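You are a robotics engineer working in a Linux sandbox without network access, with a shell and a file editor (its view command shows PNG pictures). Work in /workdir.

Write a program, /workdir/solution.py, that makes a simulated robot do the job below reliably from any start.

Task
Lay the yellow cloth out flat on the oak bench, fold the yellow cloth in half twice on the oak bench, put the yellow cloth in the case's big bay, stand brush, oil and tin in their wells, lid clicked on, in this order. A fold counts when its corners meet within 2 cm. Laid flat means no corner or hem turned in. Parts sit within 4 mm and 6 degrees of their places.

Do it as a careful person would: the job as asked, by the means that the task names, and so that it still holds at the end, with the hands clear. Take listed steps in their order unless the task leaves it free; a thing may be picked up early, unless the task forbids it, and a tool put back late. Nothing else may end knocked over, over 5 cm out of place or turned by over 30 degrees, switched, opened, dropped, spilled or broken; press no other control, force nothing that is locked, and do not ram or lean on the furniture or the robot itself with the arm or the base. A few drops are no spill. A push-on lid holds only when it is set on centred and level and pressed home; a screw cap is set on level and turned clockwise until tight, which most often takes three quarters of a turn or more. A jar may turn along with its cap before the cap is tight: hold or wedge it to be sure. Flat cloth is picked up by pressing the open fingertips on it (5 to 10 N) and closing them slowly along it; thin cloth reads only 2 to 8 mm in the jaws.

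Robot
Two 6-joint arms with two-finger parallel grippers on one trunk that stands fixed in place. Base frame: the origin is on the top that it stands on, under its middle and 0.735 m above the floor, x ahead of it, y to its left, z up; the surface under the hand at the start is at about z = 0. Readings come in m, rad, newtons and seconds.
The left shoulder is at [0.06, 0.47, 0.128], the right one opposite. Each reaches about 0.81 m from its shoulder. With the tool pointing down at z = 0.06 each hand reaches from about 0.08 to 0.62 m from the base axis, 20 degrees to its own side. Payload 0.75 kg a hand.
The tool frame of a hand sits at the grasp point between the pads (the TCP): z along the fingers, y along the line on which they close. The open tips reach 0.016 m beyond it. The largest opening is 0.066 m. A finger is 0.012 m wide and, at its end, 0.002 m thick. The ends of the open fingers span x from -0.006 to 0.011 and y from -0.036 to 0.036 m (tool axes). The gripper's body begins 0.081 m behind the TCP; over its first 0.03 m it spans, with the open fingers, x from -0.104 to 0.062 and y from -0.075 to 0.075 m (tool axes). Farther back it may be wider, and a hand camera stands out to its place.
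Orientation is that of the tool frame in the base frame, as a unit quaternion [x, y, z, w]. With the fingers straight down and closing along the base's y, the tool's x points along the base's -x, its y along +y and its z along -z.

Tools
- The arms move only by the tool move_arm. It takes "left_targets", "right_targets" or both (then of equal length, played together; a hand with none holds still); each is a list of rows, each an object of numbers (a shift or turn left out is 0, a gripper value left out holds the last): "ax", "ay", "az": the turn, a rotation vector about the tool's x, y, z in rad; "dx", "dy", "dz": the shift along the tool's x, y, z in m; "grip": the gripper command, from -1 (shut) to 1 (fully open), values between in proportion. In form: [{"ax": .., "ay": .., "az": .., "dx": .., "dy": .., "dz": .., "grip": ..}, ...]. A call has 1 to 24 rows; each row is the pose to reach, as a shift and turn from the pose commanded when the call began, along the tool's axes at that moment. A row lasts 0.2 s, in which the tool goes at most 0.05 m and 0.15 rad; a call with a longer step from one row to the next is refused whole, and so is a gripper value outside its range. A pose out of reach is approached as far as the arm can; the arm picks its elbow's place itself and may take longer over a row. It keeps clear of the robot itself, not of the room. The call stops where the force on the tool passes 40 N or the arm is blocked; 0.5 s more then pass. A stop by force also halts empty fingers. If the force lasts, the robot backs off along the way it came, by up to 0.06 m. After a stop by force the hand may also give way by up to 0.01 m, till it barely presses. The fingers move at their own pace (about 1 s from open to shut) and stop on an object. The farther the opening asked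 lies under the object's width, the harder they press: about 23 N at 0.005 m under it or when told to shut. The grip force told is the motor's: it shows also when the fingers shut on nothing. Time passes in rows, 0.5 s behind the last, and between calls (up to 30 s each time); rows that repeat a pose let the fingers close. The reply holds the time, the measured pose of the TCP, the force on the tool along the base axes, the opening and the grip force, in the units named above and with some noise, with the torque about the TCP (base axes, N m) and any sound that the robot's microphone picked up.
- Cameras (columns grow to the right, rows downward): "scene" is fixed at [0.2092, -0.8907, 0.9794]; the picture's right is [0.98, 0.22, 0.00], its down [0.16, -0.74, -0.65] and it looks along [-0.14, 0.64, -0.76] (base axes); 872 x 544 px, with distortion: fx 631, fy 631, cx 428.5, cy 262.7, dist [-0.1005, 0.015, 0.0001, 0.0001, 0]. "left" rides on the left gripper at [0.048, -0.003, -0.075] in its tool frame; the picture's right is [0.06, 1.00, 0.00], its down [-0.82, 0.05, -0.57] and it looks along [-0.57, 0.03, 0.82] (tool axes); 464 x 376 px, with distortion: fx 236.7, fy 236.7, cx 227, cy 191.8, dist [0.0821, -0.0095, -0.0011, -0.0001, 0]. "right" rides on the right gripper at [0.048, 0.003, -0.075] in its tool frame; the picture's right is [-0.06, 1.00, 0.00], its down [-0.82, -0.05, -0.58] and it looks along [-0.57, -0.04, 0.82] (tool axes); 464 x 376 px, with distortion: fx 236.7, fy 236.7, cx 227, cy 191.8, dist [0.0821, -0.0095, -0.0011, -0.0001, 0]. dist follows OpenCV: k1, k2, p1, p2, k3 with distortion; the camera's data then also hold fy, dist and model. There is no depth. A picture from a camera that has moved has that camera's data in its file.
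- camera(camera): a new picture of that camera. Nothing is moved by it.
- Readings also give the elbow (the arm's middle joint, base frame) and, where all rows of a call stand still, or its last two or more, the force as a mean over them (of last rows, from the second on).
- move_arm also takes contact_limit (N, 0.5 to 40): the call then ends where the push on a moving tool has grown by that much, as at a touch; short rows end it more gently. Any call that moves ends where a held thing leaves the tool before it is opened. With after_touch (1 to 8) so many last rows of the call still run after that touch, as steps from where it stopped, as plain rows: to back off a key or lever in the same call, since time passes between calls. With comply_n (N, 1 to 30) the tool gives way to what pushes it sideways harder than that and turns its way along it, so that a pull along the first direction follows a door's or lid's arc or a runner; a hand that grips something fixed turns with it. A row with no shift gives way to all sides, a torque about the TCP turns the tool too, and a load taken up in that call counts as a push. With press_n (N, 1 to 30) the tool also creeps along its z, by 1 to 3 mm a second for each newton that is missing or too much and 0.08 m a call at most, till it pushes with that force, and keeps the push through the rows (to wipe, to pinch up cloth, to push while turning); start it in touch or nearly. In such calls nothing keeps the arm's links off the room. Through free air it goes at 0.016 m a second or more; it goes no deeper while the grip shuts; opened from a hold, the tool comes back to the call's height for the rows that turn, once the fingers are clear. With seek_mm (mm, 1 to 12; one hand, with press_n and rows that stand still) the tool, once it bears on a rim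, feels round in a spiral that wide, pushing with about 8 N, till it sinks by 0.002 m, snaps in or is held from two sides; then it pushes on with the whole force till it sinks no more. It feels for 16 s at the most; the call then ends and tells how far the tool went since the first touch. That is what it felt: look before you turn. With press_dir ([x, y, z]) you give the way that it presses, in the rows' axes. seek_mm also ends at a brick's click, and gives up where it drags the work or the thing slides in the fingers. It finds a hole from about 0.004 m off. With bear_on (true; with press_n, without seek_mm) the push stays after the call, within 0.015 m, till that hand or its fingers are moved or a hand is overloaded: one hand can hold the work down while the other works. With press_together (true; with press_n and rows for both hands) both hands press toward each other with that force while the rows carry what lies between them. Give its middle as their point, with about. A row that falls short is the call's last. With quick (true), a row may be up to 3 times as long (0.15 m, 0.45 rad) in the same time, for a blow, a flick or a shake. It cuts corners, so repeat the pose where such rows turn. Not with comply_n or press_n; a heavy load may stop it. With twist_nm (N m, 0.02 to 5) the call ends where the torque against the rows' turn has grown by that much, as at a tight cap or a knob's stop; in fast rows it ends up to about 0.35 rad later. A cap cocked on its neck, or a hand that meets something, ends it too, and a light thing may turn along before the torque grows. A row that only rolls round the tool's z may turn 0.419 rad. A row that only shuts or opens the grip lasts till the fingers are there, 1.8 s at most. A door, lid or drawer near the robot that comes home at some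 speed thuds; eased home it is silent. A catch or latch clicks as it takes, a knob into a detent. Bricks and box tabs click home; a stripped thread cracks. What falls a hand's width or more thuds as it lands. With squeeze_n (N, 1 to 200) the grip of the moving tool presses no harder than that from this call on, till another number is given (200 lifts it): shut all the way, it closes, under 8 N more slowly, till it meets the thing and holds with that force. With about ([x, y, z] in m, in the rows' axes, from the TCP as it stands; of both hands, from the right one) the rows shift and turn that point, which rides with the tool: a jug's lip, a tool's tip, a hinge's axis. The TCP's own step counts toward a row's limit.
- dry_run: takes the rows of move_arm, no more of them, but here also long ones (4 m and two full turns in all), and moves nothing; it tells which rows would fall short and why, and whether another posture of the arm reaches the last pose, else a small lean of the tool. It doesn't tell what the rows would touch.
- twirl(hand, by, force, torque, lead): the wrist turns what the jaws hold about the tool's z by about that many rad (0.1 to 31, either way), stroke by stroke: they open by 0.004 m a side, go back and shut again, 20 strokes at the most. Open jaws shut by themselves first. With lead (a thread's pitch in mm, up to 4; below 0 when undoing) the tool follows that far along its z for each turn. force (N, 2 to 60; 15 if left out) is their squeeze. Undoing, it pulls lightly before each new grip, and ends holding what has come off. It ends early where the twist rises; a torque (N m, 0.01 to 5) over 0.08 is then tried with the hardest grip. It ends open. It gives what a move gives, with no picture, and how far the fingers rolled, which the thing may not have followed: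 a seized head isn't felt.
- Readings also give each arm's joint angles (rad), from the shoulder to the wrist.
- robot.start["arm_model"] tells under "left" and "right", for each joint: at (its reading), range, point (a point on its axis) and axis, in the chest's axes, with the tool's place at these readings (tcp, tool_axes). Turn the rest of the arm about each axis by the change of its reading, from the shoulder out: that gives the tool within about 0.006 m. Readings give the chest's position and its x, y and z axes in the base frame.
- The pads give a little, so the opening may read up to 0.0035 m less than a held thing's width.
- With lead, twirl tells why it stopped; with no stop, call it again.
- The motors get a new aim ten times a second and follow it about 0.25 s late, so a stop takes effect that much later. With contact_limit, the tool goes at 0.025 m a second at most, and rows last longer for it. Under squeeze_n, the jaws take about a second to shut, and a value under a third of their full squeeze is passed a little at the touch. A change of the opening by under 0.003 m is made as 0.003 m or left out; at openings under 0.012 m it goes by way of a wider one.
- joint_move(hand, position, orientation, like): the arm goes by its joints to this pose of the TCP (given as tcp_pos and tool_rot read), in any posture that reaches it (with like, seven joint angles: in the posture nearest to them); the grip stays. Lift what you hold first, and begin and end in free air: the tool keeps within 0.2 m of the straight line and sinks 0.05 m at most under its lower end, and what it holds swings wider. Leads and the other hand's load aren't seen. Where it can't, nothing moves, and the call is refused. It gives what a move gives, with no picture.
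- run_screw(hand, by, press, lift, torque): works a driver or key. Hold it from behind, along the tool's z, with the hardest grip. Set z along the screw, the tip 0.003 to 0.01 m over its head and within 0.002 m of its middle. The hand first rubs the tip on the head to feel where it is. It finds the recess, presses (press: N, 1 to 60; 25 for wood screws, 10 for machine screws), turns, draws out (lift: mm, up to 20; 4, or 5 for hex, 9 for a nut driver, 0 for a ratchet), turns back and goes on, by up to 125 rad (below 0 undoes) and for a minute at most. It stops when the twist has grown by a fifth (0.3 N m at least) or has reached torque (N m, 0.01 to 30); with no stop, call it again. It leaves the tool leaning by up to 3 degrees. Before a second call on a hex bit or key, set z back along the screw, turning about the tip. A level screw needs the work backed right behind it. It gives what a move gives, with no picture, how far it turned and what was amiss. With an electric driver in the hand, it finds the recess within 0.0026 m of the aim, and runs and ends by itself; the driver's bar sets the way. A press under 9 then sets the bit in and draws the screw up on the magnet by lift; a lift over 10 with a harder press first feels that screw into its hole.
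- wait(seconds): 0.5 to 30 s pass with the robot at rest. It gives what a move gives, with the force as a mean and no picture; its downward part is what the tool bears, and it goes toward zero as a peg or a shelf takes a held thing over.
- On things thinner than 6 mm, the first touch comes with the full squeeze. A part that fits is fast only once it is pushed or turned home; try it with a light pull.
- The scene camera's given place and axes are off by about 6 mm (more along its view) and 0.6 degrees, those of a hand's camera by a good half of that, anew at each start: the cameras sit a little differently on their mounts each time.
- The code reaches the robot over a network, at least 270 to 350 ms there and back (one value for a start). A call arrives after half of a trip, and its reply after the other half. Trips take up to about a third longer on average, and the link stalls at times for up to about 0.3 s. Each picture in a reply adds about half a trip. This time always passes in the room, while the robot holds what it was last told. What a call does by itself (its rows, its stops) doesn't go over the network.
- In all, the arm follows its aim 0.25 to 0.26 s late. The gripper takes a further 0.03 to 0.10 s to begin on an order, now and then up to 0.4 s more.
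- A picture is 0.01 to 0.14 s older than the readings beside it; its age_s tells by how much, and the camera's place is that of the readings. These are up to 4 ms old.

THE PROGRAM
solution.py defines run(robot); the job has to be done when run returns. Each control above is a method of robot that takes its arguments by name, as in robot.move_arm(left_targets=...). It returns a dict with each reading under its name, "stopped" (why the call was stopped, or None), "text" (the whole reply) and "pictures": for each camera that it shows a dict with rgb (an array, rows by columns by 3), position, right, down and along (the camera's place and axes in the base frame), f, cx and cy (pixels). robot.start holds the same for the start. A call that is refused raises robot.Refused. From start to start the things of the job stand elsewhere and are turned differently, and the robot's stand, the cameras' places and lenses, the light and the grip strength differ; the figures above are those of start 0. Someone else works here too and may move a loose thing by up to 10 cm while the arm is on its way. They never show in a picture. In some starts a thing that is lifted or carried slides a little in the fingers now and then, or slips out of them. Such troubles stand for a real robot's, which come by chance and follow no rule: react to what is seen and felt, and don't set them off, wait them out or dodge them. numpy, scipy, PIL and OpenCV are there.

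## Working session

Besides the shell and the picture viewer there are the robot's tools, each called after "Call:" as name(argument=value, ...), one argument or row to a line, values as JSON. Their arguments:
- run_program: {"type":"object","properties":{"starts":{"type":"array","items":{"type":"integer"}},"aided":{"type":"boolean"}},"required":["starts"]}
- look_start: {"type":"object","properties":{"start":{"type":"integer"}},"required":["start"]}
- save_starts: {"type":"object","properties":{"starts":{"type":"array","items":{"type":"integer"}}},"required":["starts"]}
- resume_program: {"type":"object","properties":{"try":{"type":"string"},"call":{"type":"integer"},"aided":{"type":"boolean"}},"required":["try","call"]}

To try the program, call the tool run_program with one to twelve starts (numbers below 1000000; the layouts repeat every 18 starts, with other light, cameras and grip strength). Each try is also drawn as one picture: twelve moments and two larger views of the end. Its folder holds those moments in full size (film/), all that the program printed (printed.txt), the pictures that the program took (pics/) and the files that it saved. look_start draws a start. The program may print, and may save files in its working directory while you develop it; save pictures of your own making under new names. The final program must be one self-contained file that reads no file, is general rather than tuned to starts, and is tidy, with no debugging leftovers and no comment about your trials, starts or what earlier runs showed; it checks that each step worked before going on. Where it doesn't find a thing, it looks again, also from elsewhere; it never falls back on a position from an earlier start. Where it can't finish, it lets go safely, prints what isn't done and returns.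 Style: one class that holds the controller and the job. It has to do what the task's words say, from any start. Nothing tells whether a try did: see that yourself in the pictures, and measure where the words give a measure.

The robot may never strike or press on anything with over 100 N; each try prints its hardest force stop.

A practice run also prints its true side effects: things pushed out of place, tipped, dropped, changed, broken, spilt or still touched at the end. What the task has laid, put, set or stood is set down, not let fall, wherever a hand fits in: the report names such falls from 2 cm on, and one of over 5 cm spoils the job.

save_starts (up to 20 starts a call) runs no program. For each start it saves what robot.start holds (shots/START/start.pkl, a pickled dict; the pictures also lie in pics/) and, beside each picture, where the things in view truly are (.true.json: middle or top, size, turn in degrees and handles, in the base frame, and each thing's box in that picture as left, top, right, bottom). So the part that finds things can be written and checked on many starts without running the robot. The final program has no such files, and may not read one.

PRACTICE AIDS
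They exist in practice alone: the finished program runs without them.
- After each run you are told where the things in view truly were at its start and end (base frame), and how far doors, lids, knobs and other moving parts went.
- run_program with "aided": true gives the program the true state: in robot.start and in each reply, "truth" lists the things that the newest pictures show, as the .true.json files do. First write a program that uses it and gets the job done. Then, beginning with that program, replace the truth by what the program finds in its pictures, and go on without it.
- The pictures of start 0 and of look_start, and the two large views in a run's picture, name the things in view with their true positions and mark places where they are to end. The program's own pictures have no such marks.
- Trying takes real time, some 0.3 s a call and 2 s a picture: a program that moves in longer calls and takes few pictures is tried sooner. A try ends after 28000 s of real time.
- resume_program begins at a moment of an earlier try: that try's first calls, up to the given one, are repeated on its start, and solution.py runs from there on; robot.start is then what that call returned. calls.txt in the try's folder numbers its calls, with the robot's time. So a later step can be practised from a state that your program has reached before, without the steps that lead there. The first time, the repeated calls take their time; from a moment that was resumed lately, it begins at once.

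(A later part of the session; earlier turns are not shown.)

```bash
cd /workdir/dev; cat parts/40_cloth_do.py
```

```text
    # ------------------------------------------------------------------ handling the cloth

    def press_way(self, hand):
        """The way to press, in the rows' axes, so that the soft arm pushes straight down."""
        arm = self.arms[hand]
        outward = unit(self.pose(hand)[0][:2] - SHOULDERS[hand])
        return (arm.command[1].T @ unit(at(-0.3 * outward, -1.0))).tolist()

    def holds_cloth(self, *hands):
        return all(NIP + 0.0004 < self.opening(hand) < 0.02 for hand in hands)

    def plan_bite(self, hand, tip, sense, avoid=None, floor=0.0):
        """A pinch at a tip of the cloth's outline: one finger beside the cloth, the other on it; or None.

        The hand tilts about its closing line where it must.
        """
        waist = heading(tip.point - SHOULDERS[hand])
        yaw = waist + wrap(tip.inward + sense * np.pi / 2 - waist)
        for tilt in (0.0, 0.15, -0.15, 0.3, -0.3, 0.4, -0.4, 0.5, -0.5, 0.6, -0.6):
            bite = SimpleNamespace(**vars(tip), yaw=yaw, tilt=tilt)
            self.aim_bite(bite, bite.point, bite.layers)
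            poses = [(at(xy, floor + z), bite.rotation) for xy, z in ((bite.spot, 0.0), (bite.spot, 0.05), (bite.grip, 0.0))]
            if self.things_gap(*poses[0], bite.opening) > 0.005 and all(
                    self.slack(hand, *pose) > 0.05 and room_gap(*pose) > 0.012
                    and (avoid is None or hands_gap(pose, avoid) > 0.015) for pose in poses):
                return bite
        return None

    @staticmethod
    def aim_bite(bite, point, layers):
        """Set where the jaws come down and end, and how they roll as they close, so that the outer finger scrapes the bench."""
        bite.point = point
        bite.spot, bite.grip = (point + (share * bite.opening - bite.outside) * along(bite.inward) for share in (0.5, 1.0))
        bite.openings = np.linspace(bite.opening, NIP, int(bite.opening / 0.006) + 1)
        rolls = (layers - 0.7) * PRESSED_LAYER / np.clip(bite.openings, 0.015, bite.opening - bite.outside - 0.006)
        bite.rotations = [hand_down(bite.yaw, bite.tilt * along(bite.yaw) + roll * (bite.outside > 0) * along(bite.inward))
                          for roll in rolls]
        bite.rotation = bite.rotations[0]

    def plan_bites(self, tips, senses):
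        """Pinches for both hands (left, right), with a pose in which the left one waits for the right; or None."""
        left, free = self.plan_bite("left", tips[0], senses[0]), self.plan_bite("right", tips[1], senses[1])
        if not left or not free:
            return None
        tip, toward = at(left.grip, 0.016), heading(tips[1].point - tips[0].point)
        best = None
        for lean, aside in [(0.0, 0.0), *product((0.35, 0.55, 0.75), (0.0, 0.6, -0.6, 1.1, -1.1))]:
            waiting = self.upright("left", tip, left.yaw, lean * along(toward + aside))
            clear = self.slack("left", tip, waiting) > 0.05 and min(room_gap(tip, waiting), self.things_gap(tip, waiting, 0.0)) > 0.01
            right = clear and self.plan_bite("right", tips[1], senses[1], (tip, waiting))
            cost = right and abs(left.tilt) + abs(right.tilt) + 0.2 * lean
            if right and (best is None or cost < best.cost):
                best = SimpleNamespace(left=left, right=right, waiting=waiting, cost=cost)
                if abs(right.tilt) <= abs(free.tilt):
                    break
        return best

    def sight_tip(self, hand, bite):
        """Where the hovering hand sees the tip that it is to pinch, or None."""
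        view = self.look(hand)
        band = 0.018 if bite.pointed else 0.003
        points = at(bite.point, 0.0) + grid((-0.03, 0.04), (-band, band + 0.0005), 0.001, LAYER) @ about_z(bite.inward).T
        yellow = sample(view.yellowness - view.redness, project(view, points)) > 0.34
        inside = np.flatnonzero(np.convolve(yellow.any(1), np.ones(8), "valid") == 8)
        if not len(inside):
            return None
        first = inside[0]
        if first == 0:
            return None if yellow[0].mean() > 0.5 else bite.point
        return points[first, int(round(np.nonzero(yellow[first:first + 3])[1].mean())), :2]

    def nip(self, hand, bite, floor=0.0):
        """Press the open fingertips down, close them toward the inner one and lift a little; says whether they hold cloth."""
        spot, rotation, opening = bite.spot, bite.rotation, bite.opening
        heights = (floor + 0.035, floor + 0.007 + PRESSED_LAYER * bite.layers)
        if self.go(hand, *[(at(spot, z), rotation, opening) for z in heights], step=0.008):
            return False
        position, axes = self.arms[hand].command
        rows = [(position + at((opening - now) / 2 * along(bite.inward), 0.0) - (turned - rotation) @ TIP,
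                 turned @ rotation.T @ axes, now) for turned, now in zip(bite.rotations, bite.openings)]
        if self.send({hand: rows[:1] * 4 + rows + rows[-1:] * 5}, press_n=8, press_dir=self.press_way(hand)):
            self.set_jaws([hand], [NIP] * 3)
        self.st(hand, 'closed')
        self.floor[hand] = self.pose(hand)[0][2] - floor - PRESSED_LAYER * bite.layers - 0.005 * abs(bite.tilt)
        self.go(hand, *[(at(bite.grip, floor + 0.02), rotation)] * 2)
        self.note("pinch", hand, bite.point, "yaw", round(bite.yaw, 2), "tilt", bite.tilt, self.holds_cloth(hand), self.opening(hand))
        if self.holds_cloth(hand):
            return True
        self.set_jaws([hand], [0.02] * 2)
        return False

    def pinch(self, hand, bite):
        """Look at a tip of the cloth from close above and take it, in up to three ways."""
        for again, extra in enumerate((0.0, -1.0, 1.5)):
            if self.travel(hand, at(bite.spot, 0.0) - 0.06 * bite.rotation[:, 2], bite.rotation, OPEN,
                           height=0.04 if again else 0.09):
                return False
            point = self.sight_tip(hand, bite)
            self.note("sighted", hand, None if point is None else ((point - bite.point) * 1000).round())
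            if point is None:
                return False
            bite.opening += 0.004 * bool(again)
            self.aim_bite(bite, point, bite.layers + extra)
            if self.nip(hand, bite):
                return True
        return False

    def take(self, bites):
        """Pinch with the left hand and then with the right; if either fails, both let go."""
        self.make_room("right", (at(bites.left.spot, 0.05), bites.left.rotation))
        for hand, bite in zip(HANDS, (bites.left, bites.right)):
            if not self.pinch(hand, bite):
                self.missed.append(bite.point)
                self.let_go(hand)
                if hand == "right":
                    self.set_down("left")
                return False
            if hand == "left":
                self.go("left", (at(bite.grip, 0.016), bites.waiting))
        return True

    def left_behind(self, hand, bite):
        """Whether the raised hand sees a layer that still lies where it pinched."""
        view = self.look(hand)
        pixels = project(view, at(bite.point, 0.0) + grid((0.002, 0.02), (-0.012, 0.012), 0.002, LAYER) @ about_z(bite.inward).T)
        seen = in_picture(view, pixels) & (sample(view.robot, pixels) < 0.5)
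        yellow = sample(view.yellowness - view.redness, pixels) > 0.34
        self.note("left behind", hand, seen.mean().round(2), (yellow & seen).sum() / max(1, seen.sum()))
        return (yellow & seen).sum() > 0.3 * max(seen.sum(), 20)

    def hang(self, bites, middle, span, yaws):
        """Lift the pinched cloth until it hangs from both hands, side by side over `middle`."""
        left, right = bites.left.grip, bites.right.grip
        start, angle, apart = (left + right) / 2, heading(left - right), norm(left - right)
        first = {"left": bites.left.yaw, "right": bites.right.yaw}
        self.move_pair(*[self.pair(start + share * (middle - start), apart + share * (span - apart), z,
                                   {hand: first[hand] + share * (yaws[hand] - first[hand]) for hand in HANDS},
                                   angle + share * wrap(np.pi / 2 - angle))
                         for share, z in ((0.0, 0.05), (0.1, 0.13), (0.35, 0.22), (0.7, 0.3), (1.0, 0.34))], step=0.03)

    def set_down(self, *hands):
        """Lower these hands to the bench and let the cloth go."""
        self.move({hand: [(at(self.pose(hand)[0], 0.012), self.pose(hand)[1])] for hand in hands}, step=0.02)
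        self.let_go(*hands)

    def let_go(self, *hands, rise=0.08):
        """Open the jaws a little where they are and draw the hands back."""
        self.set_jaws(hands, [min(OPEN, max(self.opening(hand) for hand in hands) + 0.014)] * 2)
        poses = {hand: self.pose(hand) for hand in hands}
        self.move({hand: [(tip - 0.025 * rotation[:, 2] + z * UP, rotation) for z in (0.005, rise)]
                   for hand, (tip, rotation) in poses.items()}, step=0.015)

    def let_go_flat(self, outward, layers, spots=CORNER_SPOTS, floor=0.0):
        """Let go of flaps that are to fall {hand: outward}, and press out the arches which the pinches leave behind them.

        The inner fingers stay where they are as the jaws open. `spots` are how far outward the shut fingertips then press.
        """
        grips = {hand: self.pose(hand) for hand in outward}

        def visit(stops, **options):
            ways = {hand: [] for hand in grips}
            for hand, (out, z, opening) in product(grips, stops):
                tip = at(grips[hand][0][:2] + out * outward[hand], floor + self.floor[hand] + z)
                ways[hand].append((tip, self.reachable(hand, tip, grips[hand][1]), opening))
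            self.move(ways, **options)

        stack = LAYER * layers
        visit([(out, stack + 0.009, opening) for out, opening in ((0.002, 0.012), (0.008, 0.018), (0.013, 0.024), (0.014, 0.024))], step=0.01)
        self.C("opened")
        visit([(0.02, stack + 0.02, 0.024), (0.036, stack + 0.024, 0.024), (0.03, 0.055, 0.024)], step=0.008)
        self.C("released")
        visit([(spots[0], 0.055, 0.0)] * 2)
        for spot in spots:
            visit([(spot, z, 0.0) for z in (stack + 0.018, stack + 0.006, stack / 2 - 0.002, stack / 2 - 0.002, stack + 0.018)],
                  step=0.008, free=False)
            self.C("ironed")
        visit([(spots[-1], 0.07, 0.02)])
        [self.pic(hand, 'ironed') for hand in grips if layers > 1]

    def pair(self, middle, span, z, yaws, angle=np.pi / 2, lean=(0.0, 0.0), splay=0.0):
        """Poses of both hands, `span` apart with the left one toward `angle`, leaning apart by `splay` as nearly as they can."""
        best = (-np.inf, None)
        for apart, both in product(sorted(np.arange(0.0, 0.75, 0.07), key=lambda value: abs(value - splay)), (0.0, 0.1, 0.2, 0.3)):
            poses = {}
            for hand, side in zip(HANDS, (1, -1)):
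                tip = at(middle + side * span / 2 * along(angle), z)
                poses[hand] = (tip, self.upright(hand, tip, yaws[hand], lean - (both + side * apart) * along(angle)))
            gap = min(hands_gap(*poses.values()) - 0.025, *(room_gap(*pose) - 0.015 for pose in poses.values()))
            best = max(best, (gap - 0.01 * apart, poses), key=lambda entry: entry[0])
            if gap > 0:
                return poses
        return best[1]

    def move_pair(self, *pairs, **options):
        return self.move({hand: [pair[hand] for pair in pairs] for hand in HANDS}, **options)

    # ------------------------------------------------------------------ laying the cloth flat

    def fetch(self, cloth):
        """Pinch the cloth wherever one hand gets at it, and lay it down in the middle of the bench."""
        cells = np.argwhere(cv2.erode(cloth.mask, disc(25)) if cloth.area > 0.015 else cloth.mask)
        for point in map_points(self.chance.permutation(cells)[:60]):
            hand = "left" if point[1] > 0.0 else "right"
            local = (at(point, 0.0) - at(self.case, 0.0)) @ about_z(self.case[2])
            in_bay = (np.abs(local - BAY_MIDDLE)[:2] < BAY_HALF - 0.03).all()
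            tip = cloth_tip(point, heading(cloth.middle - point), layers=2)
            tip.opening, tip.outside = 0.055, -0.001
            bites = [self.plan_bite(hand, tip, sense, floor=0.011 * in_bay) for sense in (1, -1)]
            bite = next((bite for bite in bites if bite), None)
            if bite and (in_bay or not self.ground(at(point, 0.0))):
                break
        else:
            raise Unfinished("the cloth lies where the hands cannot take it")
        self.park(other(hand))
        self.travel(hand, at(bite.spot, 0.08), bite.rotation, OPEN)
        if self.nip(hand, bite, 0.007 * in_bay):
            away = unit(CLOTH_SPOT - bite.grip if norm(CLOTH_SPOT - bite.grip) > 0.1 else [-1.0, 0.0])
            tips = [at(bite.grip, 0.15), at((bite.grip + CLOTH_SPOT) / 2 - 0.05 * away, 0.3)] + [
                at(CLOTH_SPOT + ahead * away, z) for ahead, z in ((-0.07, 0.3), (0.0, 0.18), (0.06, 0.07), (0.09, 0.025))]
            self.go(hand, *[(tip, self.upright(hand, tip, bite.yaw)) for tip in tips], step=0.025)
        self.let_go(hand)

    def plan_spread(self, tips, middle, flip=False):
        """How the hands take these two tips (left, right) and turn to lay the cloth by them, or None."""
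        across = tips[0].point - tips[1].point
        side = np.sign(cross(middle - tips[1].point, across)) * (-1 if flip else 1)
        swing = wrap(np.pi / 2 - heading(across))
        plans = []
        for senses in product((1, -1), repeat=2):
            bites = self.plan_bites(tips, senses)
            if bites:
                yaws = {hand: bite.yaw + swing + np.clip(wrap(heading([side, -sign]) - bite.inward - swing), -0.9 - flip, 0.9 + flip)
                        for hand, bite, sign in zip(HANDS, (bites.left, bites.right), (1, -1))}
                roll = max(abs(yaws["left"] + 1), abs(yaws["right"] - 1))
                if roll < 2.45:
                    plans.append(SimpleNamespace(bites=bites, yaws=yaws, side=side, tips=tips,
                                                 cost=0.6 * bites.cost + 0.1 * roll + 0.5 * max(0, abs(swing) - 1.3)))
        return min(plans, key=lambda plan: plan.cost, default=None)

    def choose_spread(self, cloth, flip=False):
        """The best two tips to spread the cloth by: like corners, an edge's length apart and on one side of it."""
        last = self.last_round
        gained = cloth.area > last.area + 0.012
        tips = self.cloth_tips(cloth)
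        for tip in tips:
            if cloth.area < 0.085 and any(norm(tip.point - point) < 0.05 for point in last.points):
                tip.score += -1.5 if not gained else 0.1 if last.edge else -0.5
            tip.score += 0.2 * self.chance.random() - sum(norm(tip.point - point) < 0.03 for point in self.missed[-4:])
            if last.edge and cloth.area < 0.058:
                tip.opening, tip.outside = 0.05, -0.008
        rated = []
        for two in combinations(tips, 2):
            two = sorted(two, key=lambda tip: -tip.point[1])
            across = two[0].point - two[1].point
            offsets = cross(unit(across), cloth.outline - two[1].point)
            beyond = min(offsets.max(), -offsets.min())
            if norm(across) > 0.12:
                rated.append((two[0].score + two[1].score - 10 * beyond
                              - 5 * max(0, 0.29 - norm(across)) - 30 * max(0, norm(across) - 0.33), two))
        plans = []
        for rating, two in sorted(rated, key=lambda entry: -entry[0]):
            if plans and rating < max(score for score, _ in plans):
                break
            for order in (two, two[::-1]):
                plan = self.plan_spread(order, cloth.middle, flip) if order[0].point[1] > order[1].point[1] - 0.08 else None
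                if plan:
                    plans.append((rating - plan.cost, plan))
        return max(plans, key=lambda entry: entry[0], default=(0, None))[1]

    def stretch(self, middle, span, z, yaws):
        """Draw the hands apart until the soft arms lag because the cloth is taut; returns the taut length."""
        least = 0.003
        while span < 0.335 and self.holds_cloth(*HANDS):
            span += 0.012
            self.move_pair(self.pair(middle, span, z, yaws), step=0.004, free=False)
            lag = span - norm(self.pose("left")[0] - self.pose("right")[0])
            least = min(least, max(lag, 0.0))
            if lag - least > 0.006:
                return span - 1.8 * lag
        return span

    def spread(self, cloth, plan):
        """Take two tips, lift the cloth, stretch it and lay it down while drawing it along the bench."""
        if not self.take(plan.bites):
            return
        span = min(norm(plan.bites.left.grip - plan.bites.right.grip), 0.27)
        middle = CLOTH_SPOT + [0.06 * plan.side, 0.0]
        self.hang(plan.bites, middle, span, plan.yaws)
        span = self.stretch(middle, span, 0.34, plan.yaws)
        self.C(f"span {span:.3f} {self.opening('left')} {self.opening('right')}")
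        y = CLOTH_SPOT[1] + max(0.0, span - 0.28) / 2
        stages = LAY_NEAR if plan.side > 0 else LAY_FAR
        holding = [hand for hand in HANDS if self.holds_cloth(hand)]
        if len(holding) == 1:
            hand, = holding
            self.park(other(hand))
            tips = [np.array([x, y, z]) for x, z in stages]
            self.go(hand, *[(tip, self.upright(hand, tip, plan.yaws[hand])) for tip in tips], step=0.025)
        elif holding:
            self.move_pair(*[self.pair(np.array([x, y]), span, z, plan.yaws, lean=np.array([2.5 * max(0, x - 0.48), 0.0]))
                             for x, z in stages], step=0.02)
        edge = self.holds_cloth(*HANDS) and 0.245 < span < 0.305
        self.missed = []
        self.last_round = SimpleNamespace(points=[self.pose(hand)[0][:2] for hand in holding], edge=edge, area=cloth.area)
        if edge:
            self.let_go_flat({hand: unit([-plan.side, side]) for hand, side in zip(HANDS, (1, -1))}, 1)
        else:
            self.let_go(*(holding or HANDS))
```

```bash
cd /workdir/dev; cat parts/30_cloth_see.py; cat hooks.py exp7.py exp6.py exp5.py; cat ../solution.py
```

```text
    # ------------------------------------------------------------------ seeing the cloth

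    def map_cloth(self, views, z=0.003):
        """The cloth's outline from above, as these views show it, or None."""
        points = grid(*MAP_RANGE, 0.001, z)
        total, weights, close = (np.zeros(points.shape[:2], np.float32) for _ in range(3))
        for view in views:
            pixels = project(view, points)
            rays = view.pos - points
            steep = rays[..., 2] / norm(rays)
            seen = in_picture(view, pixels) & (sample(view.robot, pixels) < 0.5) & (rays @ view.rot[:, 2] < 0)
            weight = seen * steep**8 / rays[..., 2] ** 3
            total += weight * sample(view.yellowness - view.redness, pixels)
            weights += weight
            if view.camera in HANDS:
                close = np.maximum(close, seen * steep)
        yellow = total / (weights + 1e-9)
        count, labels = cv2.connectedComponents(cv2.morphologyEx((yellow > 0.34).astype(np.uint8), cv2.MORPH_OPEN, disc(1)))
        strong = np.bincount(labels[yellow > 0.55], minlength=count)
        strong[0] = 0
        if strong.max() < 3000:
            return None
        parts = np.isin(labels, np.flatnonzero((strong > 150) & (strong > 0.4 * np.bincount(labels.ravel()))))
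        joined = cv2.morphologyEx((parts | (labels == strong.argmax())).astype(np.uint8), cv2.MORPH_CLOSE, disc(3))
        border = max(cv2.findContours(joined, cv2.RETR_EXTERNAL, cv2.CHAIN_APPROX_NONE)[0], key=cv2.contourArea)
        mask = cv2.fillPoly(np.zeros_like(joined), [border], 1)
        outline = resample(gaussian_filter1d(map_points(border[:, 0, ::-1]), 1.2, axis=0, mode="wrap"))
        area = cross(outline, np.roll(outline, -1, 0)).sum() / 2
        rim = cv2.morphologyEx(mask, cv2.MORPH_GRADIENT, disc(8))
        return SimpleNamespace(outline=outline if area > 0 else outline[::-1], area=abs(area), mask=mask, views=views,
                               middle=map_points(np.argwhere(mask).mean(0)), unseen=rim & (close < 0.8))

    def look_down(self, hand, spot, height):
        """A view of a spot from above it; the other hand makes room."""
        tip = at(spot, height)
        toward = heading(spot - SHOULDERS[hand])
        choices = [(tip - at(back * along(toward), 0.0), toward + shift) for back in np.arange(0.0, 0.25, 0.03)
                   for shift in (0.0, 0.8, -0.8)]
        poses = [(point, hand_viewing(point, at(spot, 0.0), yaw)) for point, yaw in choices]
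        pose = next((pose for pose in poses if self.slack(hand, *pose) > 0.05 and room_gap(*pose) > 0.01), None)
        if pose is None:
            return None
        self.make_room(other(hand), pose)
        self.travel(hand, *pose, OPEN)
        return self.look(hand)

    def make_room(self, hand, pose):
        """Park this hand if it is near a pose that the other one is to take."""
        if hands_gap(self.pose(hand), pose) < 0.12 or norm(self.pose(hand)[0][:2] - pose[0][:2]) < 0.3:
            self.park(hand)

    def survey_cloth(self, spot=None, z=0.003):
        """Map the cloth, looking down on it until all of its outline is seen."""
        views = [self.look("scene")]
        cloth = self.map_cloth(views, z)
        spots = [cloth.middle] if spot is None and cloth else [] if spot is None else [spot]
        spots += [CLOTH_SPOT + [0.0, y] for y in (0.0, 0.2, -0.2)]
        for _ in range(6):
            hand = "left" if spots[0][1] > -0.03 else "right"
            view = self.look_down(hand, spots.pop(0), 0.27)
            views += [view] if view else []
            cloth = self.map_cloth(views, z)
            if cloth:
                count, _, stats, middles = cv2.connectedComponentsWithStats(cloth.unseen)
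                if count == 1 or stats[1:, 4].max() < 150:
                    break
                spots = [map_points(middles[1 + stats[1:, 4].argmax(), ::-1])]
            elif not spots:
                break
        if cloth is None:
            raise Unfinished("the cloth was not found")
        return cloth

    def cloth_tips(self, cloth):
        """Tips of the outline: place, way inward, and how much each looks like a true corner."""
        outline = cloth.outline
        fine, middle, coarse = (tip_angles(outline, reach) for reach in (7, 15, 30))
        blend = fine + middle + 0.5 * coarse
        tips = []
        for k in np.flatnonzero((blend == minimum_filter1d(blend, 41, mode="wrap")) & (middle < 2.6)):
            ahead, behind = (unit(outline[(k + step) % len(outline)] - outline[k]) for step in (28, -28))
            inward = heading(ahead) + coarse[k] / 2
            score = -2.0 * max(0, fine[k] - 1.8) - 1.5 * max(0, middle[k] - 1.75) - max(0, abs(coarse[k] - 1.55) - 0.25)
            tips.append(cloth_tip(outline[k], wrap(inward), pointed=middle[k] < 2.1, score=score))
        return tips

    def fit_box(self, cloth):
        """The outline as a four-sided figure: its corners, and how far the outline strays from it."""
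        outline = cloth.outline
        corners = cv2.boxPoints(cv2.minAreaRect((outline * 1000).astype(np.float32))).astype(float) / 1000
        if cross(corners[1] - corners[0], corners[2] - corners[1]) < 0:
            corners = corners[::-1]
        marks = [int(norm(outline - corner).argmin()) for corner in corners]
        lines, bulge = [], 0.0
        for start, end in zip(marks, np.roll(marks, -1)):
            side = np.roll(outline, -start, 0)[:(end - start) % len(outline)]
            if len(side) < 40:
                return None
            line = cv2.fitLine(side[12:-12].astype(np.float32), cv2.DIST_L1, 0, 1e-4, 1e-4).ravel().astype(float)
            lines.append((line[2:], line[:2]))
            bulge = max(bulge, np.abs(cross(line[:2], side[12:-12] - line[2:])).max())
        corners = np.array([p + d * cross(q - p, e) / (cross(d, e) + 1e-9)
                            for (p, d), (q, e) in zip(lines, lines[-1:] + lines[:-1])])
        return SimpleNamespace(corners=corners, tips=outline[marks], bulge=bulge,
                               sides=norm(np.roll(corners, -1, 0) - corners),
                               blunt=np.array([norm(outline - corner).min() for corner in corners]),
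                               points=minimum_filter1d(tip_angles(outline, 10), 13, mode="wrap")[marks])

import sys,time,pickle,copy,traceback,os; sys.path.insert(0,'/workdir/dev')
from job import *
import job as J
np.set_printoptions(precision=4, suppress=True, linewidth=170)
class Dev(Job):
    """logging wrapper: log.txt, log.pkl (views), checkpoints ck_<call>.pkl"""
    def __init__(s,robot,resume=None):
        if resume:
            s.__dict__.update(pickle.load(open(resume,'rb'))); s.robot=robot
            if 'left_tcp_pos' in robot.start: s.reading=robot.start
        else:
            s.n=0; s.truth=robot.start.get('truth'); s.start0=robot.start; Job.__init__(s,robot)
        s.views=[]; s.t0=time.time(); s.f=open('log.txt','w',buffering=1); s.tag=''
    def say(s,*a): print(f"[{s.n} t={s.reading['clock']:.0f} rt={time.time()-s.t0:.0f}]",*a,file=s.f)
    def note(s,*a): s.say(*a)
    def call(s,control,**k):
        s.n+=1; r=Job.call(s,control,**k)
        if r.get('truth'): s.truth=r['truth']
        if control!='camera':
            ex=[l[:150] for l in r['text'].split('\n') if l and not l.startswith(('left_','right_','chest','clock','stops so far','left joints','right joints'))]
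            if ex: s.say('   !',ex)
        return r
    def thing(s,name):
        for t in s.truth or []:
            if t['name'].endswith(name): return t
    def look(s,camera):
        v=Job.look(s,camera); cl=s.thing('cloth')
        e={k:x for k,x in v.__dict__.items() if k in('camera','dist','lens','given','angles','opening','pos','rot','tool')}
        e.update(png=cv2.imencode('.png',v.rgb)[1],tag=s.tag or sys._getframe(1).f_code.co_name,truth=s.truth,n=s.n); s.views.append(e)
        s.say(f'  pic {len(s.views)-1} {camera} {e["tag"]}',(cl['own_corners'],cl['lies_open']) if cl else ''); s.tag=''
        return v
    def pic(s,camera,tag=''): s.tag=tag or '-'; return s.look(camera)
    def st(s,h,tag=''):
        r=s.reading; p=s.pose(h)[0]; s.say(tag,h,p,'off',((p-s.arms[h].goal[0])*1e3).round(1),'F',r[h+'_force'],'open',r[h+'_opening'],r[h+'_grip_force'])
    def cal(s):
        """cached calibration"""
        import hashlib
        key=hashlib.md5(np.round(s.start0['pictures']['scene']['position'],4).tobytes()+np.round(s.start0['left_tcp_pos'],2).tobytes()).hexdigest()[:8]
        f=f'/workdir/cache/{key}.pkl'
        if os.path.exists(f):
            s.__dict__.update(pickle.load(open(f,'rb')))
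            for h in HANDS: s.sync(h)
            s.park(*HANDS)
        else:
            s.calibrate()
            s.say([(x.view.camera[0],len(x.points),round(float(np.sqrt(np.mean(s.misfit(x,s.case,None)**2))),1)) for x in s.sightings if x.thing=='case'])
            for x in s.sightings:
                for k in ('rgb','light','redness','yellowness','case_red','robot'): x.view.__dict__.pop(k,None)
            pickle.dump({k:getattr(s,k) for k in ('errors','case','wood','sightings')},open(f,'wb'))
            s.park(*HANDS)
        s.say('case',s.case); [s.say(k,(v*1e3).round(0)) for k,v in s.errors.items()]
    def state(s):
        d={k:v for k,v in s.__dict__.items() if k not in('robot','views','f','t0')}
        return d
    def ck(s,tag=''):
        pickle.dump(s.state(),open(f'ck_{s.n}.pkl','wb')); s.say('CHECKPOINT',tag,s.n)
    def finish(s):
        d=s.state(); d['sightings']=[]
        pickle.dump(dict(views=s.views,state=d),open('log.pkl','wb')); s.say('END')
def launch(cls,robot,resume=None):
    s=cls(robot,resume)
    try: s.work()
    except Exception: traceback.print_exc(file=s.f); print(traceback.format_exc().strip().split("\n")[-1][:100])
    finally: s.finish()
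class Off(Job):
    """offline replay of logged views"""
    def __init__(s,run):
        L=pickle.load(open(f'/workdir/runs/{run}/log.pkl','rb')); s.__dict__.update(L['state']); s.L=L['views']
    def note(s,*a): print(*a)
    def view(s,i,relocate=True):
        e=s.L[i]; v=SimpleNamespace(**e); v.rgb=cv2.imdecode(e['png'],1)
        if relocate: s.locate(v,s.errors[v.camera])
        s.colour(v); return v
    def thing(s,name,i=None):
        for e in (s.L if i is None else [s.L[i]]):
            for t in e['truth'] or []:
                if t['name'].endswith(name): return t
from exp6 import *
class L(Q,P):
    tt=P.tt
    def sweep(s,box,k,diag=False,lean=.35):
        c=box.corners[k]; ns=sorted((box.corners[k-1],box.corners[(k+1)%4]),key=lambda n:-abs(n[1]-c[1]))
        way,acr=unit(c-ns[0]),unit(ns[1]-c); out=unit(way-acr); h='right' if way[1]<0 else 'left'; g=other(h)
        pin=c-.23*way+.03*acr; w=.04
        Rp=s.upright(g,at(pin,0),heading(pin-SHOULDERS[g]),.3*way)
        path=[c-.07*out,c-.04*out,c-.015*out,c+.02*out] if diag else [c-.07*way+.024*acr,c-.032*way+.024*acr,c-.005*way+.008*acr,c+.016*way-.008*acr]
        waist=heading(c-SHOULDERS[h]); opts=[]
        for sg,ln in product((1,-1),(lean,lean/2,.1)):
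            R=s.reachable(h,at(path[0],.08),hand_down(waist+wrap(heading(out)+sg*np.pi/2-waist),ln*out)); ax=R[:,1]*np.sign(R[:2,1]@out)
            T=[at(p,0)+w/2*ax for p in path]
            opts.append((min(.02,*(min(s.slack(h,t,R)/5,room_gap(t,R),hands_gap((t,R),(at(pin,0),Rp)),s.things_gap(t+.002*UP,R,w)*4) for t in T))+.01*ln,R,T,ln))
        sc,R,T,ln=max(opts,key=lambda e:e[0]); s.say('SWEEP',h,mm(c),'score',round(sc,3),'lean',ln,'diag',diag)
        if sc<.008: return
        s.park(h); s.travel(g,at(pin,.04),Rp,0.,height=.08); s.go(g,(at(pin,.008),Rp),step=.008)
        s.set_jaws([g],[0.]*6,press_n=12,press_dir=s.press_way(g),bear_on=True); s.st(g,'pin')
        s.travel(h,T[0]+.05*UP,R,w,height=.08); s.pic(h,'before'); s.C('before')
        s.go(h,(T[0]+.012*UP,R),step=.008); s.descend(h,.02,push=3.); z=s.arms[h].goal[0][2]-T[0][2]; s.st(h,'down')
        for t in T[1:]:
            s.go(h,(t+z*UP,R),step=.004,free=np.array([1,1,0])); s.st(h,'swept'); s.C('swept'); s.pic(h,'swept')
        s.go(h,(T[-1]+.05*UP-at(.03*out,0),R),step=.015); s.pic(h,'after'); s.C('after')
        s.go(g,(at(pin,.08),Rp,.02),step=.015)
    def lab(s,until=800):
        made,spot,ears=None,None,0
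        while True:
            cloth=s.survey_cloth(spot,0.003+LAYER*(made or 0)); box=s.fit_box(cloth); seen=s.count_folds(cloth,box); s.state_log(cloth,box,seen,made)
            if made and seen!=made and box is not None and s.thing('cloth')['lies_open']<(0,.56,.36)[made]: s.say('FORCED'); seen=made
            made=seen if seen in (0,made) else None
            if made==2:
                s.find_case()
                if s.stow(box): s.lies_in_bay(); s.pic('scene'); return
                if s.reading['clock']>until: return
                continue
            if s.reading['clock']>until-(130 if made is None else 0): return
            plan=None if made is None else s.plan_fold(FOLDS[made],box)
            if plan:
                made+=s.fold(FOLDS[made],plan); s.last_round=SimpleNamespace(points=[],edge=False,area=0.0); ears=0
                spot=(s.pose("left")[0]+s.pose("right")[0])[:2]/2-0.07*plan.forward; continue
            if made is not None: s.say('NO FOLD PLAN')
            ears=ears+1 if cloth.area>.093 and box is not None and box.blunt.max()>.016 else 0
            if ears in (3,4,6,7):
                s.sweep(box,int(box.blunt.argmax()),diag=ears in (4,7)); made,spot=None,CLOTH_SPOT; continue
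            s.say('EARS',ears); plan=s.choose_spread(cloth,ears in (2,5)); s.maps[-1]["tips"]=plan and plan.tips
            if plan is None or s.ground(np.c_[cloth.outline,0*cloth.outline[:,0]]).mean()>0.3*CASE_BLOCK: s.fetch(cloth)
            else: s.spread(cloth,plan)
            made,spot=None,CLOTH_SPOT
from exp5 import *
class Q(N):
    def fix(s):
        for k,v in dict(floor=dict.fromkeys(HANDS,0.),chance=np.random.default_rng(0),heard='',missed=[],packed=[],heap=None,retry=False).items(): s.__dict__.setdefault(k,v)
    def result(s,spot,z,tag):
        cl=s.survey_cloth(np.array(spot),z); box=s.fit_box(cl); s.state_log(cl,box,s.count_folds(cl,box),tag); return cl,box
from exp4 import *
class P(M):
    def tt(s,plan,tag):
        name=plan.name
        try: t=s.tr(name)
        except Exception: return s.say('no truth',name)
        f=at(t['centre'],t['foot_top_z'][0]); line=f'{tag} {name} true {mm(f)} tilt {t["tilt"]} model {mm(s.held_foot(plan))} open {s.opening(plan.hand)} F {s.reading[plan.hand+"_force"]}'
        c=s.thing('care case')
        if c and f[1]<-.15:
            cs=np.r_[c['centre'][:2],np.radians(c['yaw']+90)]
            if name=='lid' and s.thing('wax tin'): g=np.array(s.thing('wax tin')['centre'])
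            else: g=s.from_case([*WELLS[name if name!='lid' else 'tin'][:2],0],cs)
            line+=f' OFF {mm((f-g)[:2])} case {mm(cs[:2])},{c["yaw"]}'
        s.say(line)
    def rel(s,plan,foot,seen):
        if foot is None or seen is None or not s.truth: return
        try:
            t=s.tr(plan.name); c=s.thing('care case'); cs=np.r_[c['centre'][:2],np.radians(c['yaw']+90)]
            g=np.array(s.tr('tin')['centre']) if plan.name=='lid' else s.from_case([*WELLS[plan.name][:2],0],cs)
            e=((foot-seen)-(np.array(t['centre'])-g))[:2]; f=-unit(plan.last[:2,0])
            s.say('REL',plan.name,'measured-true fwd %.1f left %.1f'%(e@f*1e3,cross(f,e)*1e3),'dz',mm(foot[2]-t['foot_top_z'][0]),'tilt',t['tilt'])
        except Exception as x: s.say('rel?',repr(x))
    def things(s):
        for n in THINGS:
            t=s.thing(FULL[n]); s.say('  final',n,t and (mm(t['centre']),t['tilt'],t['foot_top_z']),'model',mm(s.feet.get(n,np.zeros(3))))
import sys; sys.path.insert(0,'/workdir/dev')
from exp7 import *
class Exp(L):
    def work(s):
        s.cal()
        if here()==7:
            s.find(*THINGS); s.clear_bench(); s.ck('cleared')
            for n in ('brush','oil','tin','lid'): s.pack(n)
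            s.clear_hands(); s.look('scene'); s.things()
        else: s.lab(800)
def run(robot): launch(Exp,robot)
```

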